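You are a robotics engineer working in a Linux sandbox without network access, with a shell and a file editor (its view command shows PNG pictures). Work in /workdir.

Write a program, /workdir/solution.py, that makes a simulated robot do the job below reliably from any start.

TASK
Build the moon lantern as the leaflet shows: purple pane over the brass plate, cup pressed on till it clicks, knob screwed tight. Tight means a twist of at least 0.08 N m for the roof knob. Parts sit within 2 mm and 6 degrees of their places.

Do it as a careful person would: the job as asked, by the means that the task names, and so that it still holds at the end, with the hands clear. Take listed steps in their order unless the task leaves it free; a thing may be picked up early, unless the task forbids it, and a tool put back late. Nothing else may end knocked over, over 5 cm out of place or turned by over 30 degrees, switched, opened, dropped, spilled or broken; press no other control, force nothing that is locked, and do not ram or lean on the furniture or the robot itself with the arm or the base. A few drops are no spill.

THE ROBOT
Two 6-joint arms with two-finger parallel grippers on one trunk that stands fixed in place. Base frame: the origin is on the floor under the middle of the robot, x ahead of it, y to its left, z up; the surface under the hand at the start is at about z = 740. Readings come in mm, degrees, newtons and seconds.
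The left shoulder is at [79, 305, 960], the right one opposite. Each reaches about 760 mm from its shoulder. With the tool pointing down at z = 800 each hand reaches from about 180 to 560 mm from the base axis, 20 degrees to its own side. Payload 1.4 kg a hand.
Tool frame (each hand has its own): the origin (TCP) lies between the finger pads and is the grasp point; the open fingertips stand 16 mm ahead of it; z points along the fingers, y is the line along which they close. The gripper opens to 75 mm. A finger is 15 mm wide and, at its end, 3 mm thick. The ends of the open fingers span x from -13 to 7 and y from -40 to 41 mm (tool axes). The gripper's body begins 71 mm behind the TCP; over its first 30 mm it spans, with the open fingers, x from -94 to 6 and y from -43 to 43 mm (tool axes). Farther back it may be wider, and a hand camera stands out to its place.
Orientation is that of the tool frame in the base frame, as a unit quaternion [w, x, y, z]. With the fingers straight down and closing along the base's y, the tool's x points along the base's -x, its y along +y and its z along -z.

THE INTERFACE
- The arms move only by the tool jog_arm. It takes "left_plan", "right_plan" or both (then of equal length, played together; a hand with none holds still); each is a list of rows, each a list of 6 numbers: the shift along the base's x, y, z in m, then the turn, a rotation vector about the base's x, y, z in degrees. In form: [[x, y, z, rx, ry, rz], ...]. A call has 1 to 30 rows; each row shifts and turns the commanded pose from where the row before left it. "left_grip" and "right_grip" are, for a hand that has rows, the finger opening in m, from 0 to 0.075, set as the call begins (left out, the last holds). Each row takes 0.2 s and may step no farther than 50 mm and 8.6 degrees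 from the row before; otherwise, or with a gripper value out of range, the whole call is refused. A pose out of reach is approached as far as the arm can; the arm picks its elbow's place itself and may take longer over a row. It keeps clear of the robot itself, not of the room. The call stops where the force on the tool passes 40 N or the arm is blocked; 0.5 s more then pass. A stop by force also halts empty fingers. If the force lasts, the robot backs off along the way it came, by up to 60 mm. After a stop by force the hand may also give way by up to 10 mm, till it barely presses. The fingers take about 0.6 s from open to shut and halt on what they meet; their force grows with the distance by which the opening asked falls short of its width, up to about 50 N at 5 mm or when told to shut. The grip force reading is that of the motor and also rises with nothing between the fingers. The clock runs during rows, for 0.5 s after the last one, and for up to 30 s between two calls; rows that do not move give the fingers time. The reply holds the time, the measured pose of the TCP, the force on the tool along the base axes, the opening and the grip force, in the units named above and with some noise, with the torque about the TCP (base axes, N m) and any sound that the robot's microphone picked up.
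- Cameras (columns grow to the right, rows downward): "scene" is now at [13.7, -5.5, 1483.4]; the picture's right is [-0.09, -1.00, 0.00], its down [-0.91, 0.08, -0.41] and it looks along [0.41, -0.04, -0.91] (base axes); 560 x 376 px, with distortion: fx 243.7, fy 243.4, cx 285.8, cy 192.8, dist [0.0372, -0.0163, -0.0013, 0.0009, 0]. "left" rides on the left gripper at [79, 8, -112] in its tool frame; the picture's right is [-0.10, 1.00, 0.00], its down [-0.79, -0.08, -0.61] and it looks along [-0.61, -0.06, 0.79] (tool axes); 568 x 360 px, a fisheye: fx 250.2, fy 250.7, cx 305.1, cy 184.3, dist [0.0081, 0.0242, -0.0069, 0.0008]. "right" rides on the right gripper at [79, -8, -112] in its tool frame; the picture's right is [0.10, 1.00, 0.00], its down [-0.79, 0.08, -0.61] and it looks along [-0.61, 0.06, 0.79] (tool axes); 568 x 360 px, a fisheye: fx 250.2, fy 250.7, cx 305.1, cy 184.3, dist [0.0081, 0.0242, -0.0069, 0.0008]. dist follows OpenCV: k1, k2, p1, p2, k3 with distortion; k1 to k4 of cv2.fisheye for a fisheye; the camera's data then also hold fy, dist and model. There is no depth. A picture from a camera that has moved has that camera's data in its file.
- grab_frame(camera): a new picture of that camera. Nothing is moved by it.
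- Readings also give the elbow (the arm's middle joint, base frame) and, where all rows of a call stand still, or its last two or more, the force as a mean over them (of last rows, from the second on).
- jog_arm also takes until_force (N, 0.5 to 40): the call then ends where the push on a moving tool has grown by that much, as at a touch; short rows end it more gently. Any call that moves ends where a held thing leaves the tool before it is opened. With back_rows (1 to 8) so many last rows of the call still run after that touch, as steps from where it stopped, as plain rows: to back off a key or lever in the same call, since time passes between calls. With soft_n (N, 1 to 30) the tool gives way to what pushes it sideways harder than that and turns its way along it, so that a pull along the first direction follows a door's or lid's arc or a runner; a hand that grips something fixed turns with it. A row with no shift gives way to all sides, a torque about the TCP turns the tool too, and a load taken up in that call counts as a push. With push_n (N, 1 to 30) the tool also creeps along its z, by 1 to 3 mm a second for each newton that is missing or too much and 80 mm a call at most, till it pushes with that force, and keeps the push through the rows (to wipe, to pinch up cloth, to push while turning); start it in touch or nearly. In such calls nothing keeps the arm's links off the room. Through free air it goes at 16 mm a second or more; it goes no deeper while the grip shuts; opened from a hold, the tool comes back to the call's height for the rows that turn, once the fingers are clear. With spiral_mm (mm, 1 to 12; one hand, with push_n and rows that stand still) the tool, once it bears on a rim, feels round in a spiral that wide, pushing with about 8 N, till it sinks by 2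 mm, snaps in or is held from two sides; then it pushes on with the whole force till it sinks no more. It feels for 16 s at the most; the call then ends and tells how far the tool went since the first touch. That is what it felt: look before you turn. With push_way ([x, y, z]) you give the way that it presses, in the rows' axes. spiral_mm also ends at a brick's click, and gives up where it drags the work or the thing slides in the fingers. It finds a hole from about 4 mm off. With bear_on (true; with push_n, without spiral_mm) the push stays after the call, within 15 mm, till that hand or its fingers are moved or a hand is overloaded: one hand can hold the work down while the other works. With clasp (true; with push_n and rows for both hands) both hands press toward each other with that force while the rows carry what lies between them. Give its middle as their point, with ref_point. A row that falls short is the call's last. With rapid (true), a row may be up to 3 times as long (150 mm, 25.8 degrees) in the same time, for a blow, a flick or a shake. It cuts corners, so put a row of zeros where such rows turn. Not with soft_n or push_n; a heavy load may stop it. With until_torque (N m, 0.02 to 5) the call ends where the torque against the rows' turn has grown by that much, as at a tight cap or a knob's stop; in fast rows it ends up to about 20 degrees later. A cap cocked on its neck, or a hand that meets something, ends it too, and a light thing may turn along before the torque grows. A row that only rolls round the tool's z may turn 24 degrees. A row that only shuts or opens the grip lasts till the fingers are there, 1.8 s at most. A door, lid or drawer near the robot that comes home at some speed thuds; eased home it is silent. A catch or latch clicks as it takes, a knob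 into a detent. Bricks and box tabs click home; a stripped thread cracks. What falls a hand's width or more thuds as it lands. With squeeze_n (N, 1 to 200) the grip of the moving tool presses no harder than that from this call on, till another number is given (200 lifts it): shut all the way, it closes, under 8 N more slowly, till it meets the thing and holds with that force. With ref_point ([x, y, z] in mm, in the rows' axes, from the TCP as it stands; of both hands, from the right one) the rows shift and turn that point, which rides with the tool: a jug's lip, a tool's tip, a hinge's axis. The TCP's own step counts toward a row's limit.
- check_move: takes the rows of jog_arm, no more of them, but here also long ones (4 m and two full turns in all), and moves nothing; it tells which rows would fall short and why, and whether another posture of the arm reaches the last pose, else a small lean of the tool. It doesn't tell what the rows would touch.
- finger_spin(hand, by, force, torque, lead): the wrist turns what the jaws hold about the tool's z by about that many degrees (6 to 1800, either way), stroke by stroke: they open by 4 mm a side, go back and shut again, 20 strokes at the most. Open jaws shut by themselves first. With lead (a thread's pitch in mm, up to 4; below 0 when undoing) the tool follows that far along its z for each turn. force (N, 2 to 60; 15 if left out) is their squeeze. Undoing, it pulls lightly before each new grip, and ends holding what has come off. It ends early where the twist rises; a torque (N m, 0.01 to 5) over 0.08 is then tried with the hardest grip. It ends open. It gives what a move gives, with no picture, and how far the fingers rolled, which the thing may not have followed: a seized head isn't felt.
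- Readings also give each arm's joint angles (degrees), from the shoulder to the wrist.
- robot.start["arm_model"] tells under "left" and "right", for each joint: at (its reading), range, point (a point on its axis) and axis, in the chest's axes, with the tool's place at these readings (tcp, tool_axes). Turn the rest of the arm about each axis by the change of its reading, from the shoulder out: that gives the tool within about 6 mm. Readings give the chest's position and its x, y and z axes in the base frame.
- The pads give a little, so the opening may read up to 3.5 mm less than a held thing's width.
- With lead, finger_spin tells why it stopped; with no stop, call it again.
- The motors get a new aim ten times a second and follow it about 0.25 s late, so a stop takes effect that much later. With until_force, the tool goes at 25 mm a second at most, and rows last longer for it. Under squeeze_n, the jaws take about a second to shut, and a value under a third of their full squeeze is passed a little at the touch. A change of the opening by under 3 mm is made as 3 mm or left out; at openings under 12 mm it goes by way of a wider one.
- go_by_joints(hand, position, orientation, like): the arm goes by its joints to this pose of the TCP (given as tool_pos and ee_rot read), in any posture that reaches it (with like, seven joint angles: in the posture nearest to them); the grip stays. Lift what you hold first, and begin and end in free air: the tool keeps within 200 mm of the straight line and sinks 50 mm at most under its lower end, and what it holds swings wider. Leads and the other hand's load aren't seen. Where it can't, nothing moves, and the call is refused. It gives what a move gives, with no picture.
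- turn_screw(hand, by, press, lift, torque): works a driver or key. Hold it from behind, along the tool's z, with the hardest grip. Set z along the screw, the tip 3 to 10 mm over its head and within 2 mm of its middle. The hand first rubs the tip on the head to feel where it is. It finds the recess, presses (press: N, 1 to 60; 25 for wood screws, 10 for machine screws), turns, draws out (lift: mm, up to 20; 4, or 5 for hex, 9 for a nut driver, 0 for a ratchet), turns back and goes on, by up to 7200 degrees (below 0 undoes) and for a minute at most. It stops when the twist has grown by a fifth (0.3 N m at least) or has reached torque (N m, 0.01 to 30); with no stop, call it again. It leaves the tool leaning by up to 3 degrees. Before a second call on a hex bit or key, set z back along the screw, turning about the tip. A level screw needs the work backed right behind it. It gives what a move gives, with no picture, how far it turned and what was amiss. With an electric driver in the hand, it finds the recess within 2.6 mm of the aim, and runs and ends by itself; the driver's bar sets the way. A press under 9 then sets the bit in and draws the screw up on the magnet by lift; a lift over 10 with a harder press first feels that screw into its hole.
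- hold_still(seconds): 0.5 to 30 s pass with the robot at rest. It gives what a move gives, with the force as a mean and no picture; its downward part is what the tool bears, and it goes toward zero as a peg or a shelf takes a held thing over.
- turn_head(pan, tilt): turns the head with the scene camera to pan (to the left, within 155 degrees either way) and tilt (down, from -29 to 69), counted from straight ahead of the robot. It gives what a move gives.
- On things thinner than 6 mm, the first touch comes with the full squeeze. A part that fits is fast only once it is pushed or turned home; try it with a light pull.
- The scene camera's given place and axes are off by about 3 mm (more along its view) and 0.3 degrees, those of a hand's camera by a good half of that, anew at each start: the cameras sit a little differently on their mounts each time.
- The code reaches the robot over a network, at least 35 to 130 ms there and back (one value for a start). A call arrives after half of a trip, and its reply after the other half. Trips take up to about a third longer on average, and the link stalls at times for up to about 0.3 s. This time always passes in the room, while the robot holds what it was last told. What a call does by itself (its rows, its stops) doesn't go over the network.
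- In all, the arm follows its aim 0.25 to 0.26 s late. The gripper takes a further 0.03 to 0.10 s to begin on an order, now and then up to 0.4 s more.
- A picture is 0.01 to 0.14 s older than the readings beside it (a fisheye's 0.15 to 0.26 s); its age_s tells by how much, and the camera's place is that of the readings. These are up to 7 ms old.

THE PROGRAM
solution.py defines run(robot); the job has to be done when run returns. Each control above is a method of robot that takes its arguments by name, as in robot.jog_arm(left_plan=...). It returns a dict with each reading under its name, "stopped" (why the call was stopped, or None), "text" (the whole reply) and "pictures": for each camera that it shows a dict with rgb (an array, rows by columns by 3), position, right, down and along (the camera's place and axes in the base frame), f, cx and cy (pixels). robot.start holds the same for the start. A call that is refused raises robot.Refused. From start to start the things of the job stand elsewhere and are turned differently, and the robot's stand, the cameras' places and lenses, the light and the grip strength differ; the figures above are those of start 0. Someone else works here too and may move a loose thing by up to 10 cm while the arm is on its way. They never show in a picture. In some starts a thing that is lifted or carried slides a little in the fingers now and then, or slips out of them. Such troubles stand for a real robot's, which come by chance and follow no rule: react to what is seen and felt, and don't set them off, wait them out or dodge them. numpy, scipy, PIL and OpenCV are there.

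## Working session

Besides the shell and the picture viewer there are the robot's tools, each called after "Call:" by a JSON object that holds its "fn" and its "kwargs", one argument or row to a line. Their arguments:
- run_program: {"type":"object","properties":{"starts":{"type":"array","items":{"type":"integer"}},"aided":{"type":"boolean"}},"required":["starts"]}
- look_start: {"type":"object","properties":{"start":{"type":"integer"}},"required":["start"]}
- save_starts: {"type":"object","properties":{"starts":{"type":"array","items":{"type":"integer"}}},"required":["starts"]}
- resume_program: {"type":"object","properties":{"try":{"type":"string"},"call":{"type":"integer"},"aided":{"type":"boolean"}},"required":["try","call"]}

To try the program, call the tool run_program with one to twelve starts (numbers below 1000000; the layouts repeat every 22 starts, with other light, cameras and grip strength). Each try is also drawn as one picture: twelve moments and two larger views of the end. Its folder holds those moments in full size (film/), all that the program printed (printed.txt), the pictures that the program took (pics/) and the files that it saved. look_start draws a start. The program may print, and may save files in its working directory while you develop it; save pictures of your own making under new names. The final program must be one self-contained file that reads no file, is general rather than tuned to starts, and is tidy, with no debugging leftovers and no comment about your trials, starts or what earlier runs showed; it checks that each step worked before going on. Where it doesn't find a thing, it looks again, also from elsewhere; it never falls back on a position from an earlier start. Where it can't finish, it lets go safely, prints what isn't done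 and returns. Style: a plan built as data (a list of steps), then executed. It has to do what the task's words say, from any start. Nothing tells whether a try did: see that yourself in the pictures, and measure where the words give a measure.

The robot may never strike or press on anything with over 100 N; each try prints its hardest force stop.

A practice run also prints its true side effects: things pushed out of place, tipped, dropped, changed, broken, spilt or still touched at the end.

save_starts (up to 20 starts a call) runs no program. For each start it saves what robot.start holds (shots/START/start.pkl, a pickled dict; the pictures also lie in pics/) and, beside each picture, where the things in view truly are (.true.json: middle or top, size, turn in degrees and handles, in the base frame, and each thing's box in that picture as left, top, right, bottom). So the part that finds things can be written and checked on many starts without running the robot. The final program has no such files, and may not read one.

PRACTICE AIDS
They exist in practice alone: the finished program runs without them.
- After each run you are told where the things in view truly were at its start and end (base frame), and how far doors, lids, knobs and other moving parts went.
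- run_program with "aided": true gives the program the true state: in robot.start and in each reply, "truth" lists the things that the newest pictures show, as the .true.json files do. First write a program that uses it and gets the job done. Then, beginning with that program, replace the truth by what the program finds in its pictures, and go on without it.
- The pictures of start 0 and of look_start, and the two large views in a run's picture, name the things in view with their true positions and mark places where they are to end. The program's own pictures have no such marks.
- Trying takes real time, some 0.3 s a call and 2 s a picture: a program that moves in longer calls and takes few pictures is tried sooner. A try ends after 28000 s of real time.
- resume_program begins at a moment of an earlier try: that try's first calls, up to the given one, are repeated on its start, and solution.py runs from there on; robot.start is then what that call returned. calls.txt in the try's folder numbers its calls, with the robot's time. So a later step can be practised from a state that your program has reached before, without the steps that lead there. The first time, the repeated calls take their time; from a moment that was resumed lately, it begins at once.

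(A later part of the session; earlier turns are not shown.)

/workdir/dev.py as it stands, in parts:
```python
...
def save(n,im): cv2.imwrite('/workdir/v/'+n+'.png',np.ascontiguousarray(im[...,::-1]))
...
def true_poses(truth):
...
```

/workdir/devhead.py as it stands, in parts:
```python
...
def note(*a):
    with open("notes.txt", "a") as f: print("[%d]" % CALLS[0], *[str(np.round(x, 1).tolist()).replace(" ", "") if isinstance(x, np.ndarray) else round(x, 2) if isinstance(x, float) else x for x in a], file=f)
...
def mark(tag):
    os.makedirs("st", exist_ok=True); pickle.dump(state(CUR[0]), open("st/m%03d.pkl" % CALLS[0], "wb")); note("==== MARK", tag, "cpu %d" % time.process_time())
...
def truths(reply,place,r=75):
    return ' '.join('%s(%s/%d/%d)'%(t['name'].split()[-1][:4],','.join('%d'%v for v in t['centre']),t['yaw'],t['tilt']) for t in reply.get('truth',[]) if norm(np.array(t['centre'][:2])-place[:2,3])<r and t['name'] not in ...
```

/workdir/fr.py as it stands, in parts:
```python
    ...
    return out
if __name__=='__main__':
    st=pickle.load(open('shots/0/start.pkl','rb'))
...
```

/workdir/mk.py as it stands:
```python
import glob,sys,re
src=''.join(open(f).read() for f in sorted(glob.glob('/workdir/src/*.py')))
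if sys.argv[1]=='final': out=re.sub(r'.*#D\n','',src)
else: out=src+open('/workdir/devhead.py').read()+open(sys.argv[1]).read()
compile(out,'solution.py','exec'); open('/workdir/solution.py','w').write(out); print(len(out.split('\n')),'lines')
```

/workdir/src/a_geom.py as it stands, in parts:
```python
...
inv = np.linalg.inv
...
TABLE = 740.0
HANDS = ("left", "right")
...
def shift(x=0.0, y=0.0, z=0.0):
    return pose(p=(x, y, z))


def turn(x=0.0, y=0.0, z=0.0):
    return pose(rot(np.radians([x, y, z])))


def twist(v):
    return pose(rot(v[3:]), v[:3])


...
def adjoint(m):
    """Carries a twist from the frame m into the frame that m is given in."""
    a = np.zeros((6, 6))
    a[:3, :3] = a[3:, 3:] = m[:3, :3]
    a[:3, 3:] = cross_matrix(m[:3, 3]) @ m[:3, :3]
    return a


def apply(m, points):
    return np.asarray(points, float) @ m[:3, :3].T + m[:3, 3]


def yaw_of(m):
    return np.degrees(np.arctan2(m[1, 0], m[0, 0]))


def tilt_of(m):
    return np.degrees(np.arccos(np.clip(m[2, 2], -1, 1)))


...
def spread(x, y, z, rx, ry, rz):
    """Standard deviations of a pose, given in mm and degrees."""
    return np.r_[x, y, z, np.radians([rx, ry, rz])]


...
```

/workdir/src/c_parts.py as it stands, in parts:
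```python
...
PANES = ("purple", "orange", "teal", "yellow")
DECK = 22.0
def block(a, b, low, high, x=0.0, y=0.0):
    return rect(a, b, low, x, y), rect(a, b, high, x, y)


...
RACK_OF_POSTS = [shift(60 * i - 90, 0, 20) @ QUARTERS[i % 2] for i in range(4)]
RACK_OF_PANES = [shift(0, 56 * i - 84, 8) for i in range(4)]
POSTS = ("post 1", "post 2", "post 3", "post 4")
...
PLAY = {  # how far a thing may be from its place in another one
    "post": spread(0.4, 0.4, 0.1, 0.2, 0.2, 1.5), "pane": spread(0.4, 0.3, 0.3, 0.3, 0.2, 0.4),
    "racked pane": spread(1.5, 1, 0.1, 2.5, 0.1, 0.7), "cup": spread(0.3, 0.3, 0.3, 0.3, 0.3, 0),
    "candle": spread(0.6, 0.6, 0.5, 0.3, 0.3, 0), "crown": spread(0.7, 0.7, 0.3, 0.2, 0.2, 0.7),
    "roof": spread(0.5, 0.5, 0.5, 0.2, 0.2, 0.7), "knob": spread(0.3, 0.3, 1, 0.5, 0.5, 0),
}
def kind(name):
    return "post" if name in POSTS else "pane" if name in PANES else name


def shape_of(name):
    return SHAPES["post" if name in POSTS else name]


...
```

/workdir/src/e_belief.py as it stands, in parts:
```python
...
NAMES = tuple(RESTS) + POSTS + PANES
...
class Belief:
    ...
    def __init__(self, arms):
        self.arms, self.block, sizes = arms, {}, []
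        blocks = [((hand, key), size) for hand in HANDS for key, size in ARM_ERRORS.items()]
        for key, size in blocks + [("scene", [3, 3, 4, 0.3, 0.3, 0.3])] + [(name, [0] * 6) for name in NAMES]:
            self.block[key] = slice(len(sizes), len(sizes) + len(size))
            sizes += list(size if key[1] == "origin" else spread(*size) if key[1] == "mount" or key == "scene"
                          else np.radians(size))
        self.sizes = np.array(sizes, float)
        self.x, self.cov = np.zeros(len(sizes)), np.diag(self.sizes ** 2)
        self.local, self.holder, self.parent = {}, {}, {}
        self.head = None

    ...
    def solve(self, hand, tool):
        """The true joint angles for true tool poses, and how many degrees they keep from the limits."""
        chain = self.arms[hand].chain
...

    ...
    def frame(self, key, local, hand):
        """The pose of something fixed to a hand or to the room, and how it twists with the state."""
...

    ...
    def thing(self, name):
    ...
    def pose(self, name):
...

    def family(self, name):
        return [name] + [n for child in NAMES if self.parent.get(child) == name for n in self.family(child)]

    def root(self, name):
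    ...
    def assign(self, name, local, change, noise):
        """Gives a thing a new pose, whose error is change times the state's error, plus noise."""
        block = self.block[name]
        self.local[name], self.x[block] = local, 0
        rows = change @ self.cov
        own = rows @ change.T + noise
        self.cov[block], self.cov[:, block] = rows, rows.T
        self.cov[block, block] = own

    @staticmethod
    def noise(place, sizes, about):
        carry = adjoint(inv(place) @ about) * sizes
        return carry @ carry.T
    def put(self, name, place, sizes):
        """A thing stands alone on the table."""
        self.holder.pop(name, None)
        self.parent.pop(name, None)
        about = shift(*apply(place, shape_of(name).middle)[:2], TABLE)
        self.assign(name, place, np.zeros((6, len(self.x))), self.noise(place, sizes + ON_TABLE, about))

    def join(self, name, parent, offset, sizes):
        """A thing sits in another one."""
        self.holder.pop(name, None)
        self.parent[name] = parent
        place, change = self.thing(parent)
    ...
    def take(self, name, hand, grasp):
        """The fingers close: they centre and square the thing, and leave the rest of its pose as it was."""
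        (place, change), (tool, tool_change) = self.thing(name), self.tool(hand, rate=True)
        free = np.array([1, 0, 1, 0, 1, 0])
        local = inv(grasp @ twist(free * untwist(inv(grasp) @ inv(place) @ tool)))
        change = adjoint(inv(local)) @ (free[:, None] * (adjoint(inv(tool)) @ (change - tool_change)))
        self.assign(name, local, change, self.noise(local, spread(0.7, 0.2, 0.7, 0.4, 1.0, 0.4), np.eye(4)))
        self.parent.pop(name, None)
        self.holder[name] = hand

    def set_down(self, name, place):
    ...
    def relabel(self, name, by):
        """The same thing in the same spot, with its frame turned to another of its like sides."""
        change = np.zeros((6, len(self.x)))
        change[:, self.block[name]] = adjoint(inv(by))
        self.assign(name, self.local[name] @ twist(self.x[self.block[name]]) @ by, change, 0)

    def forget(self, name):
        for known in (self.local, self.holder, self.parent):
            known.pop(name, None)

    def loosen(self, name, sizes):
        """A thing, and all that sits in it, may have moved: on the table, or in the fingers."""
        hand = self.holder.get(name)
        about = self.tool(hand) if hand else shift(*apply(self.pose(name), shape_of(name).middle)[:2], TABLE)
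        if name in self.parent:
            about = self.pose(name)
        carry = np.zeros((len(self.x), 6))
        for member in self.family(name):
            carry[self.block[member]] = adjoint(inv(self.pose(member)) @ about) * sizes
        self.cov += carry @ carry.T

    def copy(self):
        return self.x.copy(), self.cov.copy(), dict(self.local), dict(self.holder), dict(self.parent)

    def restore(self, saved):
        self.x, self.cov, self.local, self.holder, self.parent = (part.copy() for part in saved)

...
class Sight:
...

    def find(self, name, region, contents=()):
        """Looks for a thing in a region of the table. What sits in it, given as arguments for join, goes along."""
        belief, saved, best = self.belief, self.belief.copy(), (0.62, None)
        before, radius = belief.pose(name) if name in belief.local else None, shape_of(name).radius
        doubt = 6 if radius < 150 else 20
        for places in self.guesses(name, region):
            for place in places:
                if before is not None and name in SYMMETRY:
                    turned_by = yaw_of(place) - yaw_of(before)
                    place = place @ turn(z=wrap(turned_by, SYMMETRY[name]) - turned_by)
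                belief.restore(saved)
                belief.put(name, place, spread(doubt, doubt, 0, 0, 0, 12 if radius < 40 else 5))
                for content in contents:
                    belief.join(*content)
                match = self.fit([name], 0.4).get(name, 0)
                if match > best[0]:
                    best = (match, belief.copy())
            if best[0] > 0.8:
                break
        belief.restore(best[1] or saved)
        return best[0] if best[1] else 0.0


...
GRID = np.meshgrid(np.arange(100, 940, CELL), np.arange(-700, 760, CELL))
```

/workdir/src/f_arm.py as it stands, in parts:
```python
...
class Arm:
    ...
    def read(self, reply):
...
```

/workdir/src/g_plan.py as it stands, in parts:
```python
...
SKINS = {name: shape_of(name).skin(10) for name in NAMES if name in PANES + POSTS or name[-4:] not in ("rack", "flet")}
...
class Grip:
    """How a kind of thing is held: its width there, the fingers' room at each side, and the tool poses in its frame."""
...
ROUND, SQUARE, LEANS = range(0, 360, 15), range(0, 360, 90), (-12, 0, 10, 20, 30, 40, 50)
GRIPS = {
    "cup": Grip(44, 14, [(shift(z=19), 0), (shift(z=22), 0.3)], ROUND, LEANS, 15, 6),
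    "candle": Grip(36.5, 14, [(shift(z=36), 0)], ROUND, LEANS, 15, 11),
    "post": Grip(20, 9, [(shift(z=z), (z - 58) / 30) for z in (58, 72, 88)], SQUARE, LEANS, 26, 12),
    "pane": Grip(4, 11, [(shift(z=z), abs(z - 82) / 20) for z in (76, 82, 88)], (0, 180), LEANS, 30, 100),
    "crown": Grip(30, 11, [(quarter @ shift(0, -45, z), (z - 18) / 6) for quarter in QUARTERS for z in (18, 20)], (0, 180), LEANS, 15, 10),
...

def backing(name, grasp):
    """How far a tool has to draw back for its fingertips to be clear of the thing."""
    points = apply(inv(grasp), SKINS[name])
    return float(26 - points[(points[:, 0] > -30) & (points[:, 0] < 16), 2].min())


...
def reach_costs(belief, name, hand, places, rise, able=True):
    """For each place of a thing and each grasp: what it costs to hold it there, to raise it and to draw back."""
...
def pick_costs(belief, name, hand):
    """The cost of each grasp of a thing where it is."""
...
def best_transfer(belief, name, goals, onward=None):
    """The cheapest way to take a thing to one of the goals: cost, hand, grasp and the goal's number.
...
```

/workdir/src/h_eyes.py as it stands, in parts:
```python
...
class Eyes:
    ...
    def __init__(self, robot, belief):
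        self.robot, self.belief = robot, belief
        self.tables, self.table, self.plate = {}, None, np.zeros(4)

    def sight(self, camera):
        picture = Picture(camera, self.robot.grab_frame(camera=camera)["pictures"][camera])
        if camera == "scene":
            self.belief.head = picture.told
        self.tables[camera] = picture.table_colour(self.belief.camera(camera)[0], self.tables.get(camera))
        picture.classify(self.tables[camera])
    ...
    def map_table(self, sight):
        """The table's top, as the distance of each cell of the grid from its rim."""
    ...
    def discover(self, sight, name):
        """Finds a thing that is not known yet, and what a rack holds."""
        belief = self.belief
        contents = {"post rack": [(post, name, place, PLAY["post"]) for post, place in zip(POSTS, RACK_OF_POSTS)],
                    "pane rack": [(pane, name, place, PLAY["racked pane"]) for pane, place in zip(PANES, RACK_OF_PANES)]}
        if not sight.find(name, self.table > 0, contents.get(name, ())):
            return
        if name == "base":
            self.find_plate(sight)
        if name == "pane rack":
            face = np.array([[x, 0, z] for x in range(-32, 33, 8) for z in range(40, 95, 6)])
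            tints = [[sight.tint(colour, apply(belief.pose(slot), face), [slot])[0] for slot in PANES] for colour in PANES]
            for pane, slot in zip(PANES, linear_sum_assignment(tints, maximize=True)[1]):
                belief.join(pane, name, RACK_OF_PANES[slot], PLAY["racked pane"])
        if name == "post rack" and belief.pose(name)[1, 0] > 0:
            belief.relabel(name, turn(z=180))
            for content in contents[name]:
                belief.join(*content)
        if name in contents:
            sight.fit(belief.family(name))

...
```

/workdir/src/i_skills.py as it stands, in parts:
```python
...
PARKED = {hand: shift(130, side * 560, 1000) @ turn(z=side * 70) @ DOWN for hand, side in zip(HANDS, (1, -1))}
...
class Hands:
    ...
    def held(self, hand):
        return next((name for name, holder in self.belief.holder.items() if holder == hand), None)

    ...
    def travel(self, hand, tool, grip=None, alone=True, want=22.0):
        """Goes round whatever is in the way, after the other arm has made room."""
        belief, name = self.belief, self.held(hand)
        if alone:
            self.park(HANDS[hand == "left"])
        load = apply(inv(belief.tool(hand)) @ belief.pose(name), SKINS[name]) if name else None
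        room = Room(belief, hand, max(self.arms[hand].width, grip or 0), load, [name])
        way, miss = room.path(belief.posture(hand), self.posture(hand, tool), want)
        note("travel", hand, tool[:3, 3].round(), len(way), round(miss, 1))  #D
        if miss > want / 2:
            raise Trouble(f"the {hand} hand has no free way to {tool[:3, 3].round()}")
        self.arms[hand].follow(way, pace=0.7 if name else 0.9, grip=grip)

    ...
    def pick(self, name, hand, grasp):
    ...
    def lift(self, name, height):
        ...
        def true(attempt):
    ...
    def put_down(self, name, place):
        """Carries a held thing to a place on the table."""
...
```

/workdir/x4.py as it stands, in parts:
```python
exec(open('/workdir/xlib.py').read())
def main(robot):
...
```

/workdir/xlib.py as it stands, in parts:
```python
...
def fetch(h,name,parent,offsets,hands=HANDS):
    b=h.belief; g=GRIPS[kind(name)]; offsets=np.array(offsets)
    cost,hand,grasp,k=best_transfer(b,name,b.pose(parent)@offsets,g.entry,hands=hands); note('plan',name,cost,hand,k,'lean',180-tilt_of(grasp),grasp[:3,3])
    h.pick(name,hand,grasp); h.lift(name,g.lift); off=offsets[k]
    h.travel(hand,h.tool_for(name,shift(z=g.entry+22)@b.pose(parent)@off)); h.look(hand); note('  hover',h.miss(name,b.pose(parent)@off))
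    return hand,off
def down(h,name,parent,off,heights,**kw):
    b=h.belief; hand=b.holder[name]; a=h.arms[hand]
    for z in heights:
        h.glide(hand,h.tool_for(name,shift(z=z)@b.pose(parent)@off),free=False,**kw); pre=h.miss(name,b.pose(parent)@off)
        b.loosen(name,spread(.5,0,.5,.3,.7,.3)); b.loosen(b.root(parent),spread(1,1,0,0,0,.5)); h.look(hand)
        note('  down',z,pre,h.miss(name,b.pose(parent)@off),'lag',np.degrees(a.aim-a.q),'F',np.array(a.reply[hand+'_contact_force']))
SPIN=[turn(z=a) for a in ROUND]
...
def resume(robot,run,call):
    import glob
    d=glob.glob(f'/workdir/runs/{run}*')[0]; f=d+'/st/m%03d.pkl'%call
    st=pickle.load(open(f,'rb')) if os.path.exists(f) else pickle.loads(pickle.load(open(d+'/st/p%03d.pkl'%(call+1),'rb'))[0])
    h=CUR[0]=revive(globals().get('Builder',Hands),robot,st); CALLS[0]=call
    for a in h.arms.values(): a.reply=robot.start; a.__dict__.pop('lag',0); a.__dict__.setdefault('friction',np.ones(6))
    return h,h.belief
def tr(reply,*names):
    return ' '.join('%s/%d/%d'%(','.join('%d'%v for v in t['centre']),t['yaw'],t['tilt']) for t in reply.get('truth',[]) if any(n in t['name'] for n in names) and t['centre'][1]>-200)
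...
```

```bash
cd /workdir
python - <<'E'
p='src/e_belief.py'; s=open(p).read()
def rep(a,b):
    global s
    assert a in s,a
    s=s.replace(a,b)
rep("self.local, self.holder, self.parent = {}, {}, {}","self.local, self.holder, self.parent, self.seat = {}, {}, {}, {}")
rep('''    def family(self, name):
        return [name] + [n for child in NAMES if self.parent.get(child) == name for n in self.family(child)]
''','''    def middle(self, name):
        return apply(self.pose(name), shape_of(name).middle)

    def children(self, name):
        return [child for child in NAMES if self.parent.get(child) == name]

    def family(self, name):
        return [name] + [member for child in self.children(name) for member in self.family(child)]
''')
rep('''        """Gives a thing a new pose, whose error is change times the state's error, plus noise."""''','''        """Gives a thing a new pose, whose error is change times the state's error, plus noise. Its contents go along."""''')
rep('''        self.cov[block, block] = own

''','''        self.cov[block, block] = own
        for child in self.children(name):
            self.join(child, name, *self.seat[child])

''')
rep('''        self.holder.pop(name, None)
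        self.parent[name] = parent
        place, change = self.thing(parent)
        self.assign(name, place @ offset, adjoint(inv(place @ offset)) @ change, np.diag(sizes ** 2))
''','''        self.holder.pop(name, None)
        self.parent[name], self.seat[name] = parent, (offset, sizes)
        if parent in self.holder:
            self.holder[name] = self.holder[parent]
        if parent in self.local:
            change = np.zeros((6, len(self.x)))
            change[:, self.block[parent]] = adjoint(inv(offset))
            self.assign(name, self.local[parent] @ twist(self.x[self.block[parent]]) @ offset, change, np.diag(sizes ** 2))
''')
rep('''        self.assign(name, local, change, self.noise(local, spread(0.7, 0.2, 0.7, 0.4, 1.0, 0.4), np.eye(4)))
        self.parent.pop(name, None)
        self.holder[name] = hand
''','''        self.parent.pop(name, None)
        self.holder[name] = hand
        self.assign(name, local, change, self.noise(local, spread(0.7, 0.2, 0.7, 0.4, 1.0, 0.4), np.eye(4)))
''')
rep('''        change[:, self.block[name]] = adjoint(inv(by))
''','''        change[:, self.block[name]] = adjoint(inv(by))
        for child in self.children(name):
            self.seat[child] = (inv(by) @ self.seat[child][0], self.seat[child][1])
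''')
rep('''        for known in (self.local, self.holder, self.parent):
            known.pop(name, None)
''','''        """A thing, and all that sits in it, is no longer known to be anywhere."""
        for member in self.family(name):
            self.local.pop(member, None)
            self.holder.pop(member, None)
        self.parent.pop(name, None)
''')
rep("shift(*apply(self.pose(name), shape_of(name).middle)[:2], TABLE)\n        if name in","shift(*self.middle(name)[:2], TABLE)\n        if name in")
rep('''        return self.x.copy(), self.cov.copy(), dict(self.local), dict(self.holder), dict(self.parent)''','''        return [part.copy() for part in (self.x, self.cov, self.local, self.holder, self.parent, self.seat)]''')
rep("self.x, self.cov, self.local, self.holder, self.parent = (part","self.x, self.cov, self.local, self.holder, self.parent, self.seat = (part")
rep('''    def find(self, name, region, contents=()):
        """Looks for a thing in a region of the table. What sits in it, given as arguments for join, goes along."""''','''    def find(self, name, region):
        """Looks for a thing in a region of the table. Gives its match, or zero."""''')
rep('''                for content in contents:
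                    belief.join(*content)
''','')
open(p,'w').write(s)

p='src/h_eyes.py'; s=open(p).read()
rep('''        contents = {"post rack": [(post, name, place, PLAY["post"]) for post, place in zip(POSTS, RACK_OF_POSTS)],
                    "pane rack": [(pane, name, place, PLAY["racked pane"]) for pane, place in zip(PANES, RACK_OF_PANES)]}
        if not sight.find(name, self.table > 0, contents.get(name, ())):
''','''        if not sight.find(name, self.table > 0):
''')
rep('''            belief.relabel(name, turn(z=180))
            for content in contents[name]:
                belief.join(*content)
        if name in contents:
''','''            belief.put(name, belief.pose(name) @ turn(z=180), spread(4, 4, 0, 0, 0, 2))
        if belief.children(name):
''')
rep('''np.zeros(4)

''','''np.zeros(4)
        for post, place in zip(POSTS, RACK_OF_POSTS):
            belief.join(post, "post rack", place, PLAY["post"])
        for pane, place in zip(PANES, RACK_OF_PANES):
            belief.join(pane, "pane rack", place, PLAY["racked pane"])

''')
open(p,'w').write(s)

p='src/g_plan.py'; s=open(p).read()
rep('''    "candle": Grip''','''    "base": Grip(44, 14, [(shift(z=DECK + 19), 0), (shift(z=DECK + 22), 0.3)], ROUND, LEANS, 12, 0),
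    "candle": Grip''')
rep('''def backing(name, grasp):
    """How far a tool has to draw back for its fingertips to be clear of the thing."""
    points = apply(inv(grasp), SKINS[name])
''','''def skin_of(belief, name):
    """Points all over a thing and its contents, in its own frame."""
    return np.vstack([apply(inv(belief.pose(name)) @ belief.pose(n), SKINS[n]) for n in belief.family(name)])


def backing(belief, name, grasp):
    """How far a tool has to draw back for its fingertips to be clear of the thing."""
    points = apply(inv(grasp), skin_of(belief, name))
''')
open(p,'w').write(s)
p='src/i_skills.py'; s=open(p).read()
s=s.replace("backing(name, grasp)","backing(belief, name, grasp)")
rep("next((name for name, holder in self.belief.holder.items() if holder == hand), None)","next((self.belief.root(name) for name, holder in self.belief.holder.items() if holder == hand), None)")
rep("belief.pose(name), SKINS[name]) if name else None","belief.pose(name), skin_of(belief, name)) if name else None")
rep("load, [name])","load, belief.family(name) if name else ())")
open(p,'w').write(s)
p='xlib.py'; s=open(p).read()
rep("    return h,h.belief\n","""    b=h.belief
    if 'seat' not in b.__dict__: b.seat={n:(inv(b.pose(p))@b.pose(n),PLAY[kind(n)]) for n,p in b.parent.items()}
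    return h,h.belief
""")
open(p,'w').write(s)
E
cat > x7.py <<'E'
exec(open('/workdir/xlib.py').read())
def kn(reply): return ' '.join('%s(%s/%d/%d)'%(t['name'].split()[-1][:4],','.join('%d'%v for v in t['centre']),t['yaw'],t['tilt']) for t in reply.get('truth',[]) if 'cup' in t['name'] or 'base' in t['name'])
def main(robot):
    h,b=resume(robot,'011',43); note(b.parent)
    P=shift(330,-30,TABLE)@turn(z=yaw_of(b.pose('base'))-35)
    cost,hand,grasp,k=best_transfer(b,'base',P[None],np.zeros(1)); note(cost,hand,180-tilt_of(grasp)); a=h.arms[hand]
    h.pick('base',hand,grasp); note(kn(a.reply)); h.lift('base',15); note(kn(a.reply),a.reply[hand+'_contact_force'],b.pose('base')[:3,3]); mark('lifted')
    h.put_down('base',P); note(kn(a.reply),b.pose('base')[:3,3],yaw_of(b.pose('base')),yaw_of(P))
E
python mk.py x7.py
```

```text
1706 lines
```

Call:
{"fn": "resume_program", "kwargs": {
  "try": "011_start0",
  "call": 43,
  "aided": true
}}

```text
start 0: the program ran to its end; ended at 115 s after 18 calls; force stops 0; side effects: none; picture: runs/027_start0/film.png
truly, at the start (base frame, mm): lantern base middle [391.0, -50.0, 754.0], turned 65.0 degrees; battery candle middle [309.0, 343.0, 771.0], turned -12.0 degrees; grooved post middle [444.0, 329.0, 809.0], turned -91.0 degrees; grooved post middle [444.0, 269.0, 809.0], turned -1.0 degrees; grooved post middle [443.0, 209.0, 809.0], turned -91.0 degrees; grooved post middle [442.0, 149.0, 809.0], turned -1.0 degrees; lantern pane middle [384.0, -394.0, 797.0], turned -105.0 degrees; lantern pane middle [276.0, -365.0, 797.0], turned -105.0 degrees; lantern pane middle [438.0, -409.0, 797.0], turned -105.0 degrees; lantern pane middle [330.0, -380.0, 797.0], turned -105.0 degrees; lantern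 crown middle [277.0, 168.0, 746.0], turned -95.0 degrees; lantern roof middle [402.0, -220.0, 773.0], turned -86.0 degrees; candle cup middle [250.0, -261.0, 750.0], turned 2.0 degrees; roof knob middle [428.0, 72.0, 754.0], turned 83.0 degrees; pane holder middle [359.0, -388.0, 752.0], turned -105.0 degrees; post holder middle [443.0, 239.0, 750.0], turned -91.0 degrees
truly, at the end (base frame, mm): lantern base middle [332.0, -35.0, 754.0], turned 29.0 degrees; battery candle middle [309.0, 343.0, 771.0], turned -12.0 degrees; grooved post middle [444.0, 329.0, 809.0], turned -91.0 degrees; grooved post middle [444.0, 269.0, 809.0], turned -1.0 degrees; grooved post middle [443.0, 209.0, 809.0], turned -91.0 degrees; grooved post middle [442.0, 149.0, 809.0], turned -1.0 degrees; lantern pane middle [384.0, -394.0, 797.0], turned -105.0 degrees; lantern pane middle [438.0, -409.0, 797.0], turned -105.0 degrees; lantern pane middle [330.0, -380.0, 797.0], turned -105.0 degrees; lantern crown middle [277.0, 168.0, 746.0], turned -95.0 degrees; lantern roof middle [402.0, -220.0, 773.0], turned -86.0 degrees; candle cup middle [332.0, -35.0, 772.0], turned -73.0 degrees; roof knob middle [428.0, 72.0, 754.0], turned 83.0 degrees; post holder middle [443.0, 239.0, 750.0], turned -91.0 degrees; pane holder middle [359.0, -388.0, 752.0], turned -105.0 degrees; leaflet middle [683.0, -166.0, 873.0], turned -75.0 degrees
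```

```bash
cd /workdir && cat runs/027_start0/notes.txt
```

```text
[43] {'purple': 'pane rack', 'orange': 'pane rack', 'teal': 'pane rack', 'yellow': 'pane rack', 'post 1': 'post rack', 'post 2': 'post rack', 'post 3': 'post rack', 'post 4': 'post rack', 'cup': 'base'}
[43] 1.63 right 10.0
[43] travel right [384.0,-55.0,820.0] 1 0
[45]      low: cup 0.54
[45] pick base [0.4,-2.1,-1.1]
[47]      low: cup 0.55
[48]   at [-0.6,0.2,-1.7]
[49]      low: post rack 0.40 cup 0.56 knob 0.58
[50]   width 42.2
[50] base(390,-50,754/65/0) cup(390,-50,772/-38/0)
[52]      low: cup 0.50
[52] base(387,-53,762/65/1) cup(387,-53,780/-38/1) [1.3, 1.6, -3.7] [383.0,-52.8,748.0]
[52] ==== MARK lifted cpu 2
[52] travel right [330.0,-30.0,803.0] 1 0
[54]      low: cup 0.58 knob 0.47
[56]    sink 3.11 -0.82
[57]    sink -0.82 -1.18
[61]      low: knob 0.54
[61] base(332,-35,754/29/0) cup(332,-35,772/-73/0) [328.1,-32.2,740.0] 28.77 29.12
```

```bash
cd /workdir && cat > lay.py <<'E'
from dev import *
class R0:
    def __init__(s,st): s.start=st
    def grab_frame(s,camera): return s.start
def layout(k,cls=None):
    st=pickle.load(open(f'shots/{k}/start.pkl','rb')); h=(cls or globals().get('Builder',Hands))(R0(st)); b=h.belief
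    S=h.eyes.sight('scene'); h.eyes.map_table(S)
    th={}
    for f in sorted(glob.glob(f'shots/{k}/pics/*.true.json')):
        for t in json.load(open(f))['things']: th[t['name']]=t
    TP=true_poses([t for t in th.values() if t['name'] not in('grooved post','lantern pane')])
    for n,p in TP.items(): b.put(n,p,spread(1,1,0,0,0,1))
    h.eyes.discover(S,'leaflet')
    for a in h.arms.values(): a.q=b.solve(a.hand,PARKED[a.hand])[0]
    h.S=S
    return h,b
def plan_view(h,extra=(),heat=None):
    b=h.belief; im=np.dstack([(h.eyes.table>0)*v for v in (60,110,60)]).astype(np.uint8)
    if heat is not None: im[...,2]=heat
    im=cv2.resize(im,None,fx=2,fy=2,interpolation=cv2.INTER_NEAREST)
    for place,shape,c in [(b.pose(n),shape_of(n),(255,255,255) if n!='base' else (255,160,0)) for n in b.local]+[(p,s,(255,0,0)) for p,s in extra]:
        cells=(apply(place,np.vstack(shape.corners))[:,:2]-[GRID[0][0,0],GRID[1][0,0]])/2
        cv2.polylines(im,[cv2.convexHull(np.rint(cells).astype(np.int32))],True,c,1)
    return np.ascontiguousarray(im[60:680,30:360].transpose(1,0,2)[::-1,::-1])
if __name__=='__main__':
    for k in range(22):
        h,b=layout(k); o=[]
        for n in POSTS+PANES+('cup','candle','crown','roof','knob','base'):
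            if n=='base': b.join('cup','base',shift(z=DECK),PLAY['cup'])
            c=[pick_costs(b,n,hd) for hd in HANDS] if n in b.local else [np.array([-1.])]*2
            o.append(n[:2]+':'+'/'.join('%d'%np.isfinite(x).sum() for x in c))
        print(k,'edge',GRID[0][175,(h.eyes.table[175]>0).argmax()],'leaflet' in b.local,' '.join(o))
E
python lay.py
```

```text
0 edge 224.0 True po:52/0 po:53/0 po:48/2 po:44/11 pu:0/30 or:0/33 te:0/36 ye:0/39 cu:16/37 ca:76/0 cr:35/14 ro:4/32 kn:1/1 ba:170/197
1 edge 244.0 True po:51/0 po:42/0 po:30/0 po:24/3 pu:0/30 or:0/36 te:0/36 ye:0/39 cu:162/161 ca:74/2 cr:43/17 ro:8/30 kn:5/0 ba:100/178
2 edge 220.0 True po:49/0 po:50/0 po:40/9 po:37/21 pu:0/30 or:0/33 te:0/33 ye:0/36 cu:12/136 ca:49/0 cr:12/5 ro:6/6 kn:4/0 ba:177/194
3 edge 244.0 True po:43/0 po:46/0 po:48/0 po:46/0 pu:3/33 or:3/36 te:0/36 ye:0/39 cu:167/175 ca:43/0 cr:47/19 ro:10/20 kn:10/0 ba:72/22
4 edge 244.0 False po:28/0 po:27/0 po:17/0 po:12/3 pu:0/21 or:0/18 te:0/17 ye:0/15 cu:8/76 ca:101/0 cr:55/8 ro:6/34 kn:10/0 ba:150/192
5 edge 292.0 True po:9/0 po:9/0 po:9/0 po:10/0 pu:0/36 or:0/39 te:0/33 ye:0/0 cu:199/164 ca:93/0 cr:53/2 ro:8/20 kn:6/0 ba:139/24
6 edge 236.0 True po:14/0 po:19/0 po:28/0 po:28/0 pu:6/36 or:6/36 te:3/39 ye:1/35 cu:160/157 ca:101/0 cr:51/0 ro:20/12 kn:5/0 ba:184/34
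7 edge 348.0 True po:40/0 po:43/0 po:50/0 po:49/3 pu:0/36 or:0/29 te:0/0 ye:0/0 cu:0/10 ca:23/0 cr:29/0 ro:4/28 kn:2/0 ba:144/44
8 edge 292.0 False po:17/0 po:22/0 po:37/0 po:39/0 pu:3/27 or:0/30 te:0/30 ye:0/22 cu:0/14 ca:101/0 cr:44/0 ro:12/20 kn:0/0 ba:148/22
9 edge 292.0 True po:43/0 po:45/0 po:39/0 po:32/0 pu:0/33 or:0/36 te:0/36 ye:0/27 cu:64/176 ca:101/0 cr:48/10 ro:2/32 kn:0/0 ba:88/82
10 edge 248.0 True po:38/0 po:45/0 po:49/4 po:46/15 pu:0/33 or:0/39 te:0/39 ye:0/30 cu:2/130 ca:82/0 cr:40/32 ro:0/28 kn:3/0 ba:101/194
11 edge 296.0 True po:43/0 po:33/0 po:20/0 po:13/0 pu:0/33 or:0/36 te:0/36 ye:0/35 cu:180/198 ca:91/0 cr:49/4 ro:2/18 kn:3/0 ba:80/44
12 edge 340.0 True po:32/0 po:33/0 po:21/0 po:17/0 pu:0/33 or:0/36 te:0/33 ye:0/0 cu:199/36 ca:0/0 cr:29/39 ro:0/4 kn:4/0 ba:16/183
13 edge 244.0 True po:52/0 po:53/0 po:48/2 po:41/15 pu:0/36 or:0/36 te:0/34 ye:0/0 cu:48/0 ca:97/0 cr:30/30 ro:4/28 kn:7/0 ba:90/120
14 edge 248.0 True po:47/0 po:49/0 po:49/0 po:47/5 pu:0/36 or:0/39 te:0/39 ye:0/24 cu:109/35 ca:4/0 cr:50/2 ro:8/24 kn:12/0 ba:192/190
15 edge 236.0 True po:53/0 po:50/0 po:44/5 po:40/17 pu:0/27 or:0/27 te:0/30 ye:0/27 cu:42/187 ca:76/2 cr:41/14 ro:0/26 kn:6/3 ba:69/159
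16 edge 296.0 True po:29/0 po:22/0 po:9/0 po:6/2 pu:0/33 or:0/36 te:0/36 ye:0/28 cu:74/197 ca:84/14 cr:50/12 ro:0/30 kn:4/0 ba:26/76
17 edge 296.0 True po:46/0 po:46/0 po:36/0 po:30/3 pu:0/36 or:0/39 te:0/39 ye:0/24 cu:194/190 ca:76/0 cr:42/14 ro:4/24 kn:0/0 ba:81/93
18 edge 292.0 True po:46/0 po:49/1 po:51/7 po:46/25 pu:0/21 or:0/24 te:0/26 ye:0/24 cu:168/177 ca:100/0 cr:24/0 ro:2/28 kn:4/0 ba:32/28
19 edge 244.0 True po:46/0 po:49/0 po:46/0 po:43/1 pu:3/33 or:0/36 te:0/39 ye:0/39 cu:82/0 ca:80/0 cr:38/12 ro:2/19 kn:6/0 ba:174/130
20 edge 220.0 True po:52/0 po:53/0 po:46/7 po:43/20 pu:0/33 or:0/36 te:0/36 ye:0/36 cu:28/76 ca:70/0 cr:27/0 ro:4/24 kn:3/0 ba:180/201
21 edge 244.0 True po:35/0 po:44/0 po:50/2 po:52/7 pu:0/21 or:0/21 te:0/24 ye:0/27 cu:57/56 ca:91/22 cr:35/31 ro:6/36 kn:11/0 ba:36/116
```

```bash
cd /workdir && cat > t15.py <<'E'
from lay import *
ims=[]
for k in (5,7,8,9,12,13,14,17):
    h,b=layout(k); im=plan_view(h); cv2.putText(im,str(k),(5,20),0,.7,(255,255,0),2); ims.append(im[:300,100:520])
    for p in POSTS: b.forget(p)
    out=[]
    for rolls in ((0,180),(-15,15,165,195),(-25,25,155,205)):
        GRIPS['knob']=Grip(28,12,[(shift(z=13),0)],rolls,[s*l for s in(1,-1) for l in (45,53,60,75,90,105,120,135)],15,10,7 if len(rolls)==2 else 10)
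        out.append((int(np.isfinite(reach_costs(b,'knob','left',b.pose('knob')[None],15)).sum()),int(np.isfinite(pick_costs(b,'knob','left')).sum())))
    print(k,'knob',out,'candle',np.isfinite(reach_costs(b,'candle','left',b.pose('candle')[None],15)).sum(),np.isfinite(pick_costs(b,'candle','left')).sum())
save('a',np.vstack([np.hstack(ims[i:i+4]) for i in (0,4)]))
E
python t15.py
```

```text
5 knob [(7, 6), (11, 0), (0, 0)] candle 100 93
7 knob [(2, 2), (3, 0), (0, 0)] candle 47 47
8 knob [(1, 0), (3, 0), (0, 0)] candle 101 101
9 knob [(0, 0), (10, 0), (0, 0)] candle 101 101
12 knob [(5, 4), (9, 0), (0, 0)] candle 8 8
13 knob [(10, 7), (19, 0), (0, 0)] candle 102 97
14 knob [(14, 13), (15, 0), (0, 0)] candle 19 7
17 knob [(2, 2), (4, 0), (0, 0)] candle 97 97
```

View /workdir/v/a.png

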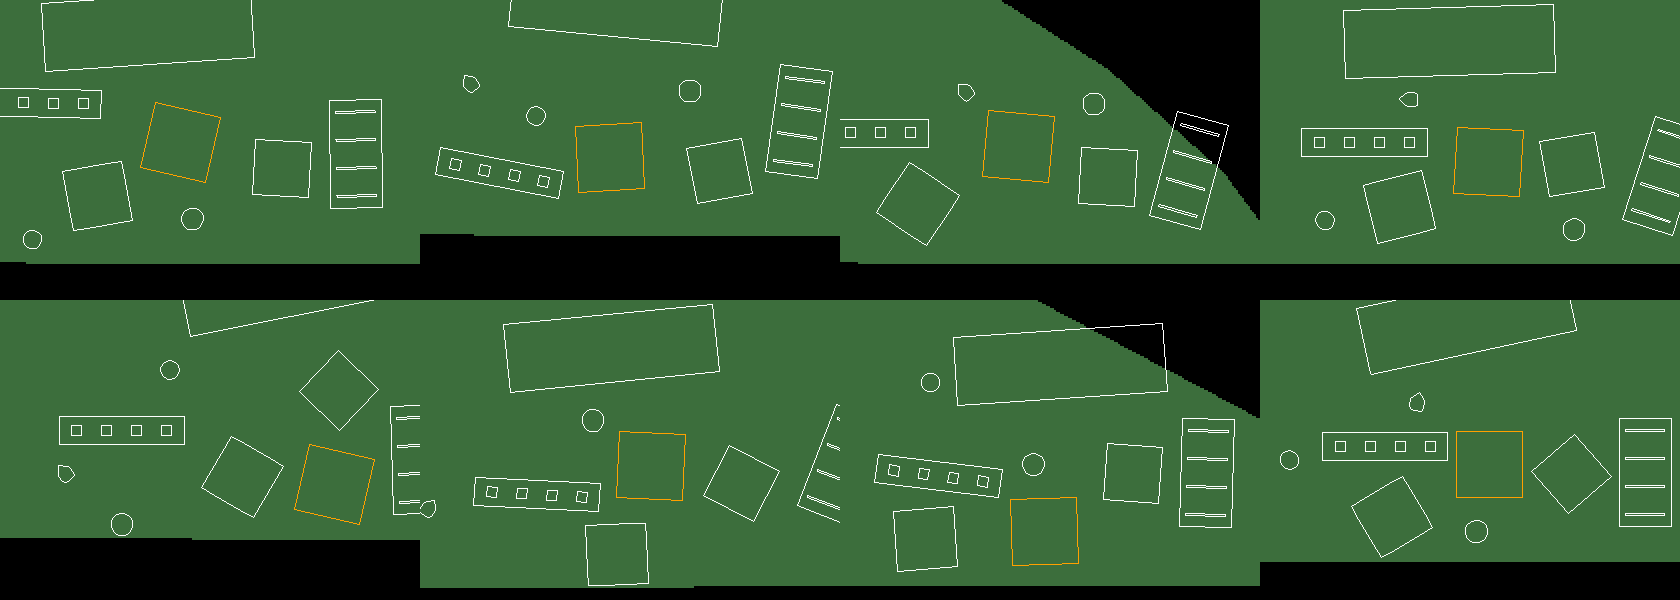

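```bash
cd /workdir && cat > t15.py <<'E'
from lay import *
for k,rack,name,hand in ((7,'pane rack','yellow','right'),(5,'pane rack','yellow','right'),(12,'pane rack','yellow','right'),(13,'pane rack','yellow','right'),(12,'post rack','candle','left')):
    h,b=layout(k); P=b.pose(rack); print(k,rack)
    for dyaw in (-25,-12,0,12,25):
        o=[]
        for d,a in [(0,0)]+[(d,a) for d in (22,44) for a in ((150,180,210) if rack[1]=='a' else (90,135,180,270))]:
            b.put(rack,shift(d*np.cos(np.radians(a)),d*np.sin(np.radians(a)))@P@turn(z=dyaw),spread(1,1,0,0,0,1))
            c=pick_costs(b,name,hand); o.append('%d@%d:%d/%.1f'%(d,a,np.isfinite(c).sum(),c.min()))
        print('  ',dyaw,' '.join(o))
E
python t15.py
```

```text
7 pane rack
   -25 0@0:0/inf 22@150:5/4.2 22@180:4/4.2 22@210:3/4.4 44@150:11/2.6 44@180:12/2.4 44@210:6/3.1
   -12 0@0:0/inf 22@150:0/inf 22@180:0/inf 22@210:0/inf 44@150:0/inf 44@180:0/inf 44@210:0/inf
   0 0@0:0/inf 22@150:0/inf 22@180:0/inf 22@210:0/inf 44@150:0/inf 44@180:0/inf 44@210:0/inf
   12 0@0:0/inf 22@150:0/inf 22@180:0/inf 22@210:0/inf 44@150:0/inf 44@180:0/inf 44@210:0/inf
   25 0@0:0/inf 22@150:0/inf 22@180:0/inf 22@210:0/inf 44@150:0/inf 44@180:0/inf 44@210:0/inf
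5 pane rack
   -25 0@0:12/1.8 22@150:19/1.1 22@180:20/1.1 22@210:19/1.2 44@150:21/0.9 44@180:26/0.8 44@210:24/0.9
   -12 0@0:1/6.6 22@150:17/2.0 22@180:18/1.8 22@210:15/2.1 44@150:23/1.1 44@180:27/1.0 44@210:25/1.1
   0 0@0:0/inf 22@150:0/inf 22@180:0/inf 22@210:0/inf 44@150:21/1.5 44@180:27/1.1 44@210:24/1.3
   12 0@0:0/inf 22@150:0/inf 22@180:0/inf 22@210:0/inf 44@150:17/1.9 44@180:26/1.1 44@210:26/1.2
   25 0@0:6/3.4 22@150:15/2.0 22@180:18/1.5 22@210:18/1.5 44@150:23/1.2 44@180:27/0.9 44@210:24/1.0
12 pane rack
   -25 0@0:0/inf 22@150:18/1.7 22@180:19/1.7 22@210:13/2.7 44@150:27/0.9 44@180:29/0.9 44@210:26/1.2
   -12 0@0:0/inf 22@150:0/inf 22@180:0/inf 22@210:0/inf 44@150:29/1.0 44@180:30/0.9 44@210:23/1.4
   0 0@0:0/inf 22@150:18/2.2 22@180:19/1.8 22@210:17/2.2 44@150:29/0.9 44@180:29/0.9 44@210:25/1.1
   12 0@0:12/2.0 22@150:20/1.2 22@180:21/1.1 22@210:19/1.2 44@150:27/0.9 44@180:27/0.8 44@210:24/0.9
   25 0@0:15/1.2 22@150:21/0.9 22@180:18/0.9 22@210:18/0.9 44@150:24/0.7 44@180:21/0.7 44@210:16/0.8
13 pane rack
   -25 0@0:19/1.1 22@150:21/0.9 22@180:21/0.9 22@210:21/0.9 44@150:21/0.7 44@180:24/0.7 44@210:27/0.8
   -12 0@0:17/1.8 22@150:24/1.0 22@180:24/1.0 22@210:22/1.1 44@150:27/0.7 44@180:29/0.7 44@210:27/0.9
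   0 0@0:0/inf 22@150:24/1.3 22@180:25/1.3 22@210:18/1.9 44@150:32/0.8 44@180:33/0.8 44@210:29/1.0
   12 0@0:0/inf 22@150:19/1.8 22@180:21/1.6 22@210:9/2.4 44@150:32/0.8 44@180:33/0.8 44@210:29/1.0
   25 0@0:12/2.9 22@150:24/1.2 22@180:24/1.1 22@210:22/1.2 44@150:32/0.8 44@180:31/0.8 44@210:27/0.9
12 post rack
   -25 0@0:1/4.3 22@90:2/3.3 22@135:2/3.8 22@180:1/4.2 22@270:1/4.5 44@90:2/3.3 44@135:3/3.3 44@180:3/3.9 44@270:0/inf
   -12 0@0:1/4.4 22@90:2/3.5 22@135:1/4.3 22@180:2/4.1 22@270:0/inf 44@90:2/3.4 44@135:3/3.3 44@180:2/3.9 44@270:0/inf
   0 0@0:0/inf 22@90:1/4.4 22@135:2/4.4 22@180:2/4.1 22@270:0/inf 44@90:3/3.5 44@135:3/3.4 44@180:2/3.9 44@270:0/inf
   12 0@0:0/inf 22@90:0/inf 22@135:2/4.1 22@180:1/3.9 22@270:1/4.3 44@90:3/3.4 44@135:3/3.4 44@180:3/3.9 44@270:1/4.1
   25 0@0:0/inf 22@90:0/inf 22@135:0/inf 22@180:1/4.1 22@270:0/inf 44@90:1/4.2 44@135:3/4.1 44@180:3/3.4 44@270:1/4.2
```

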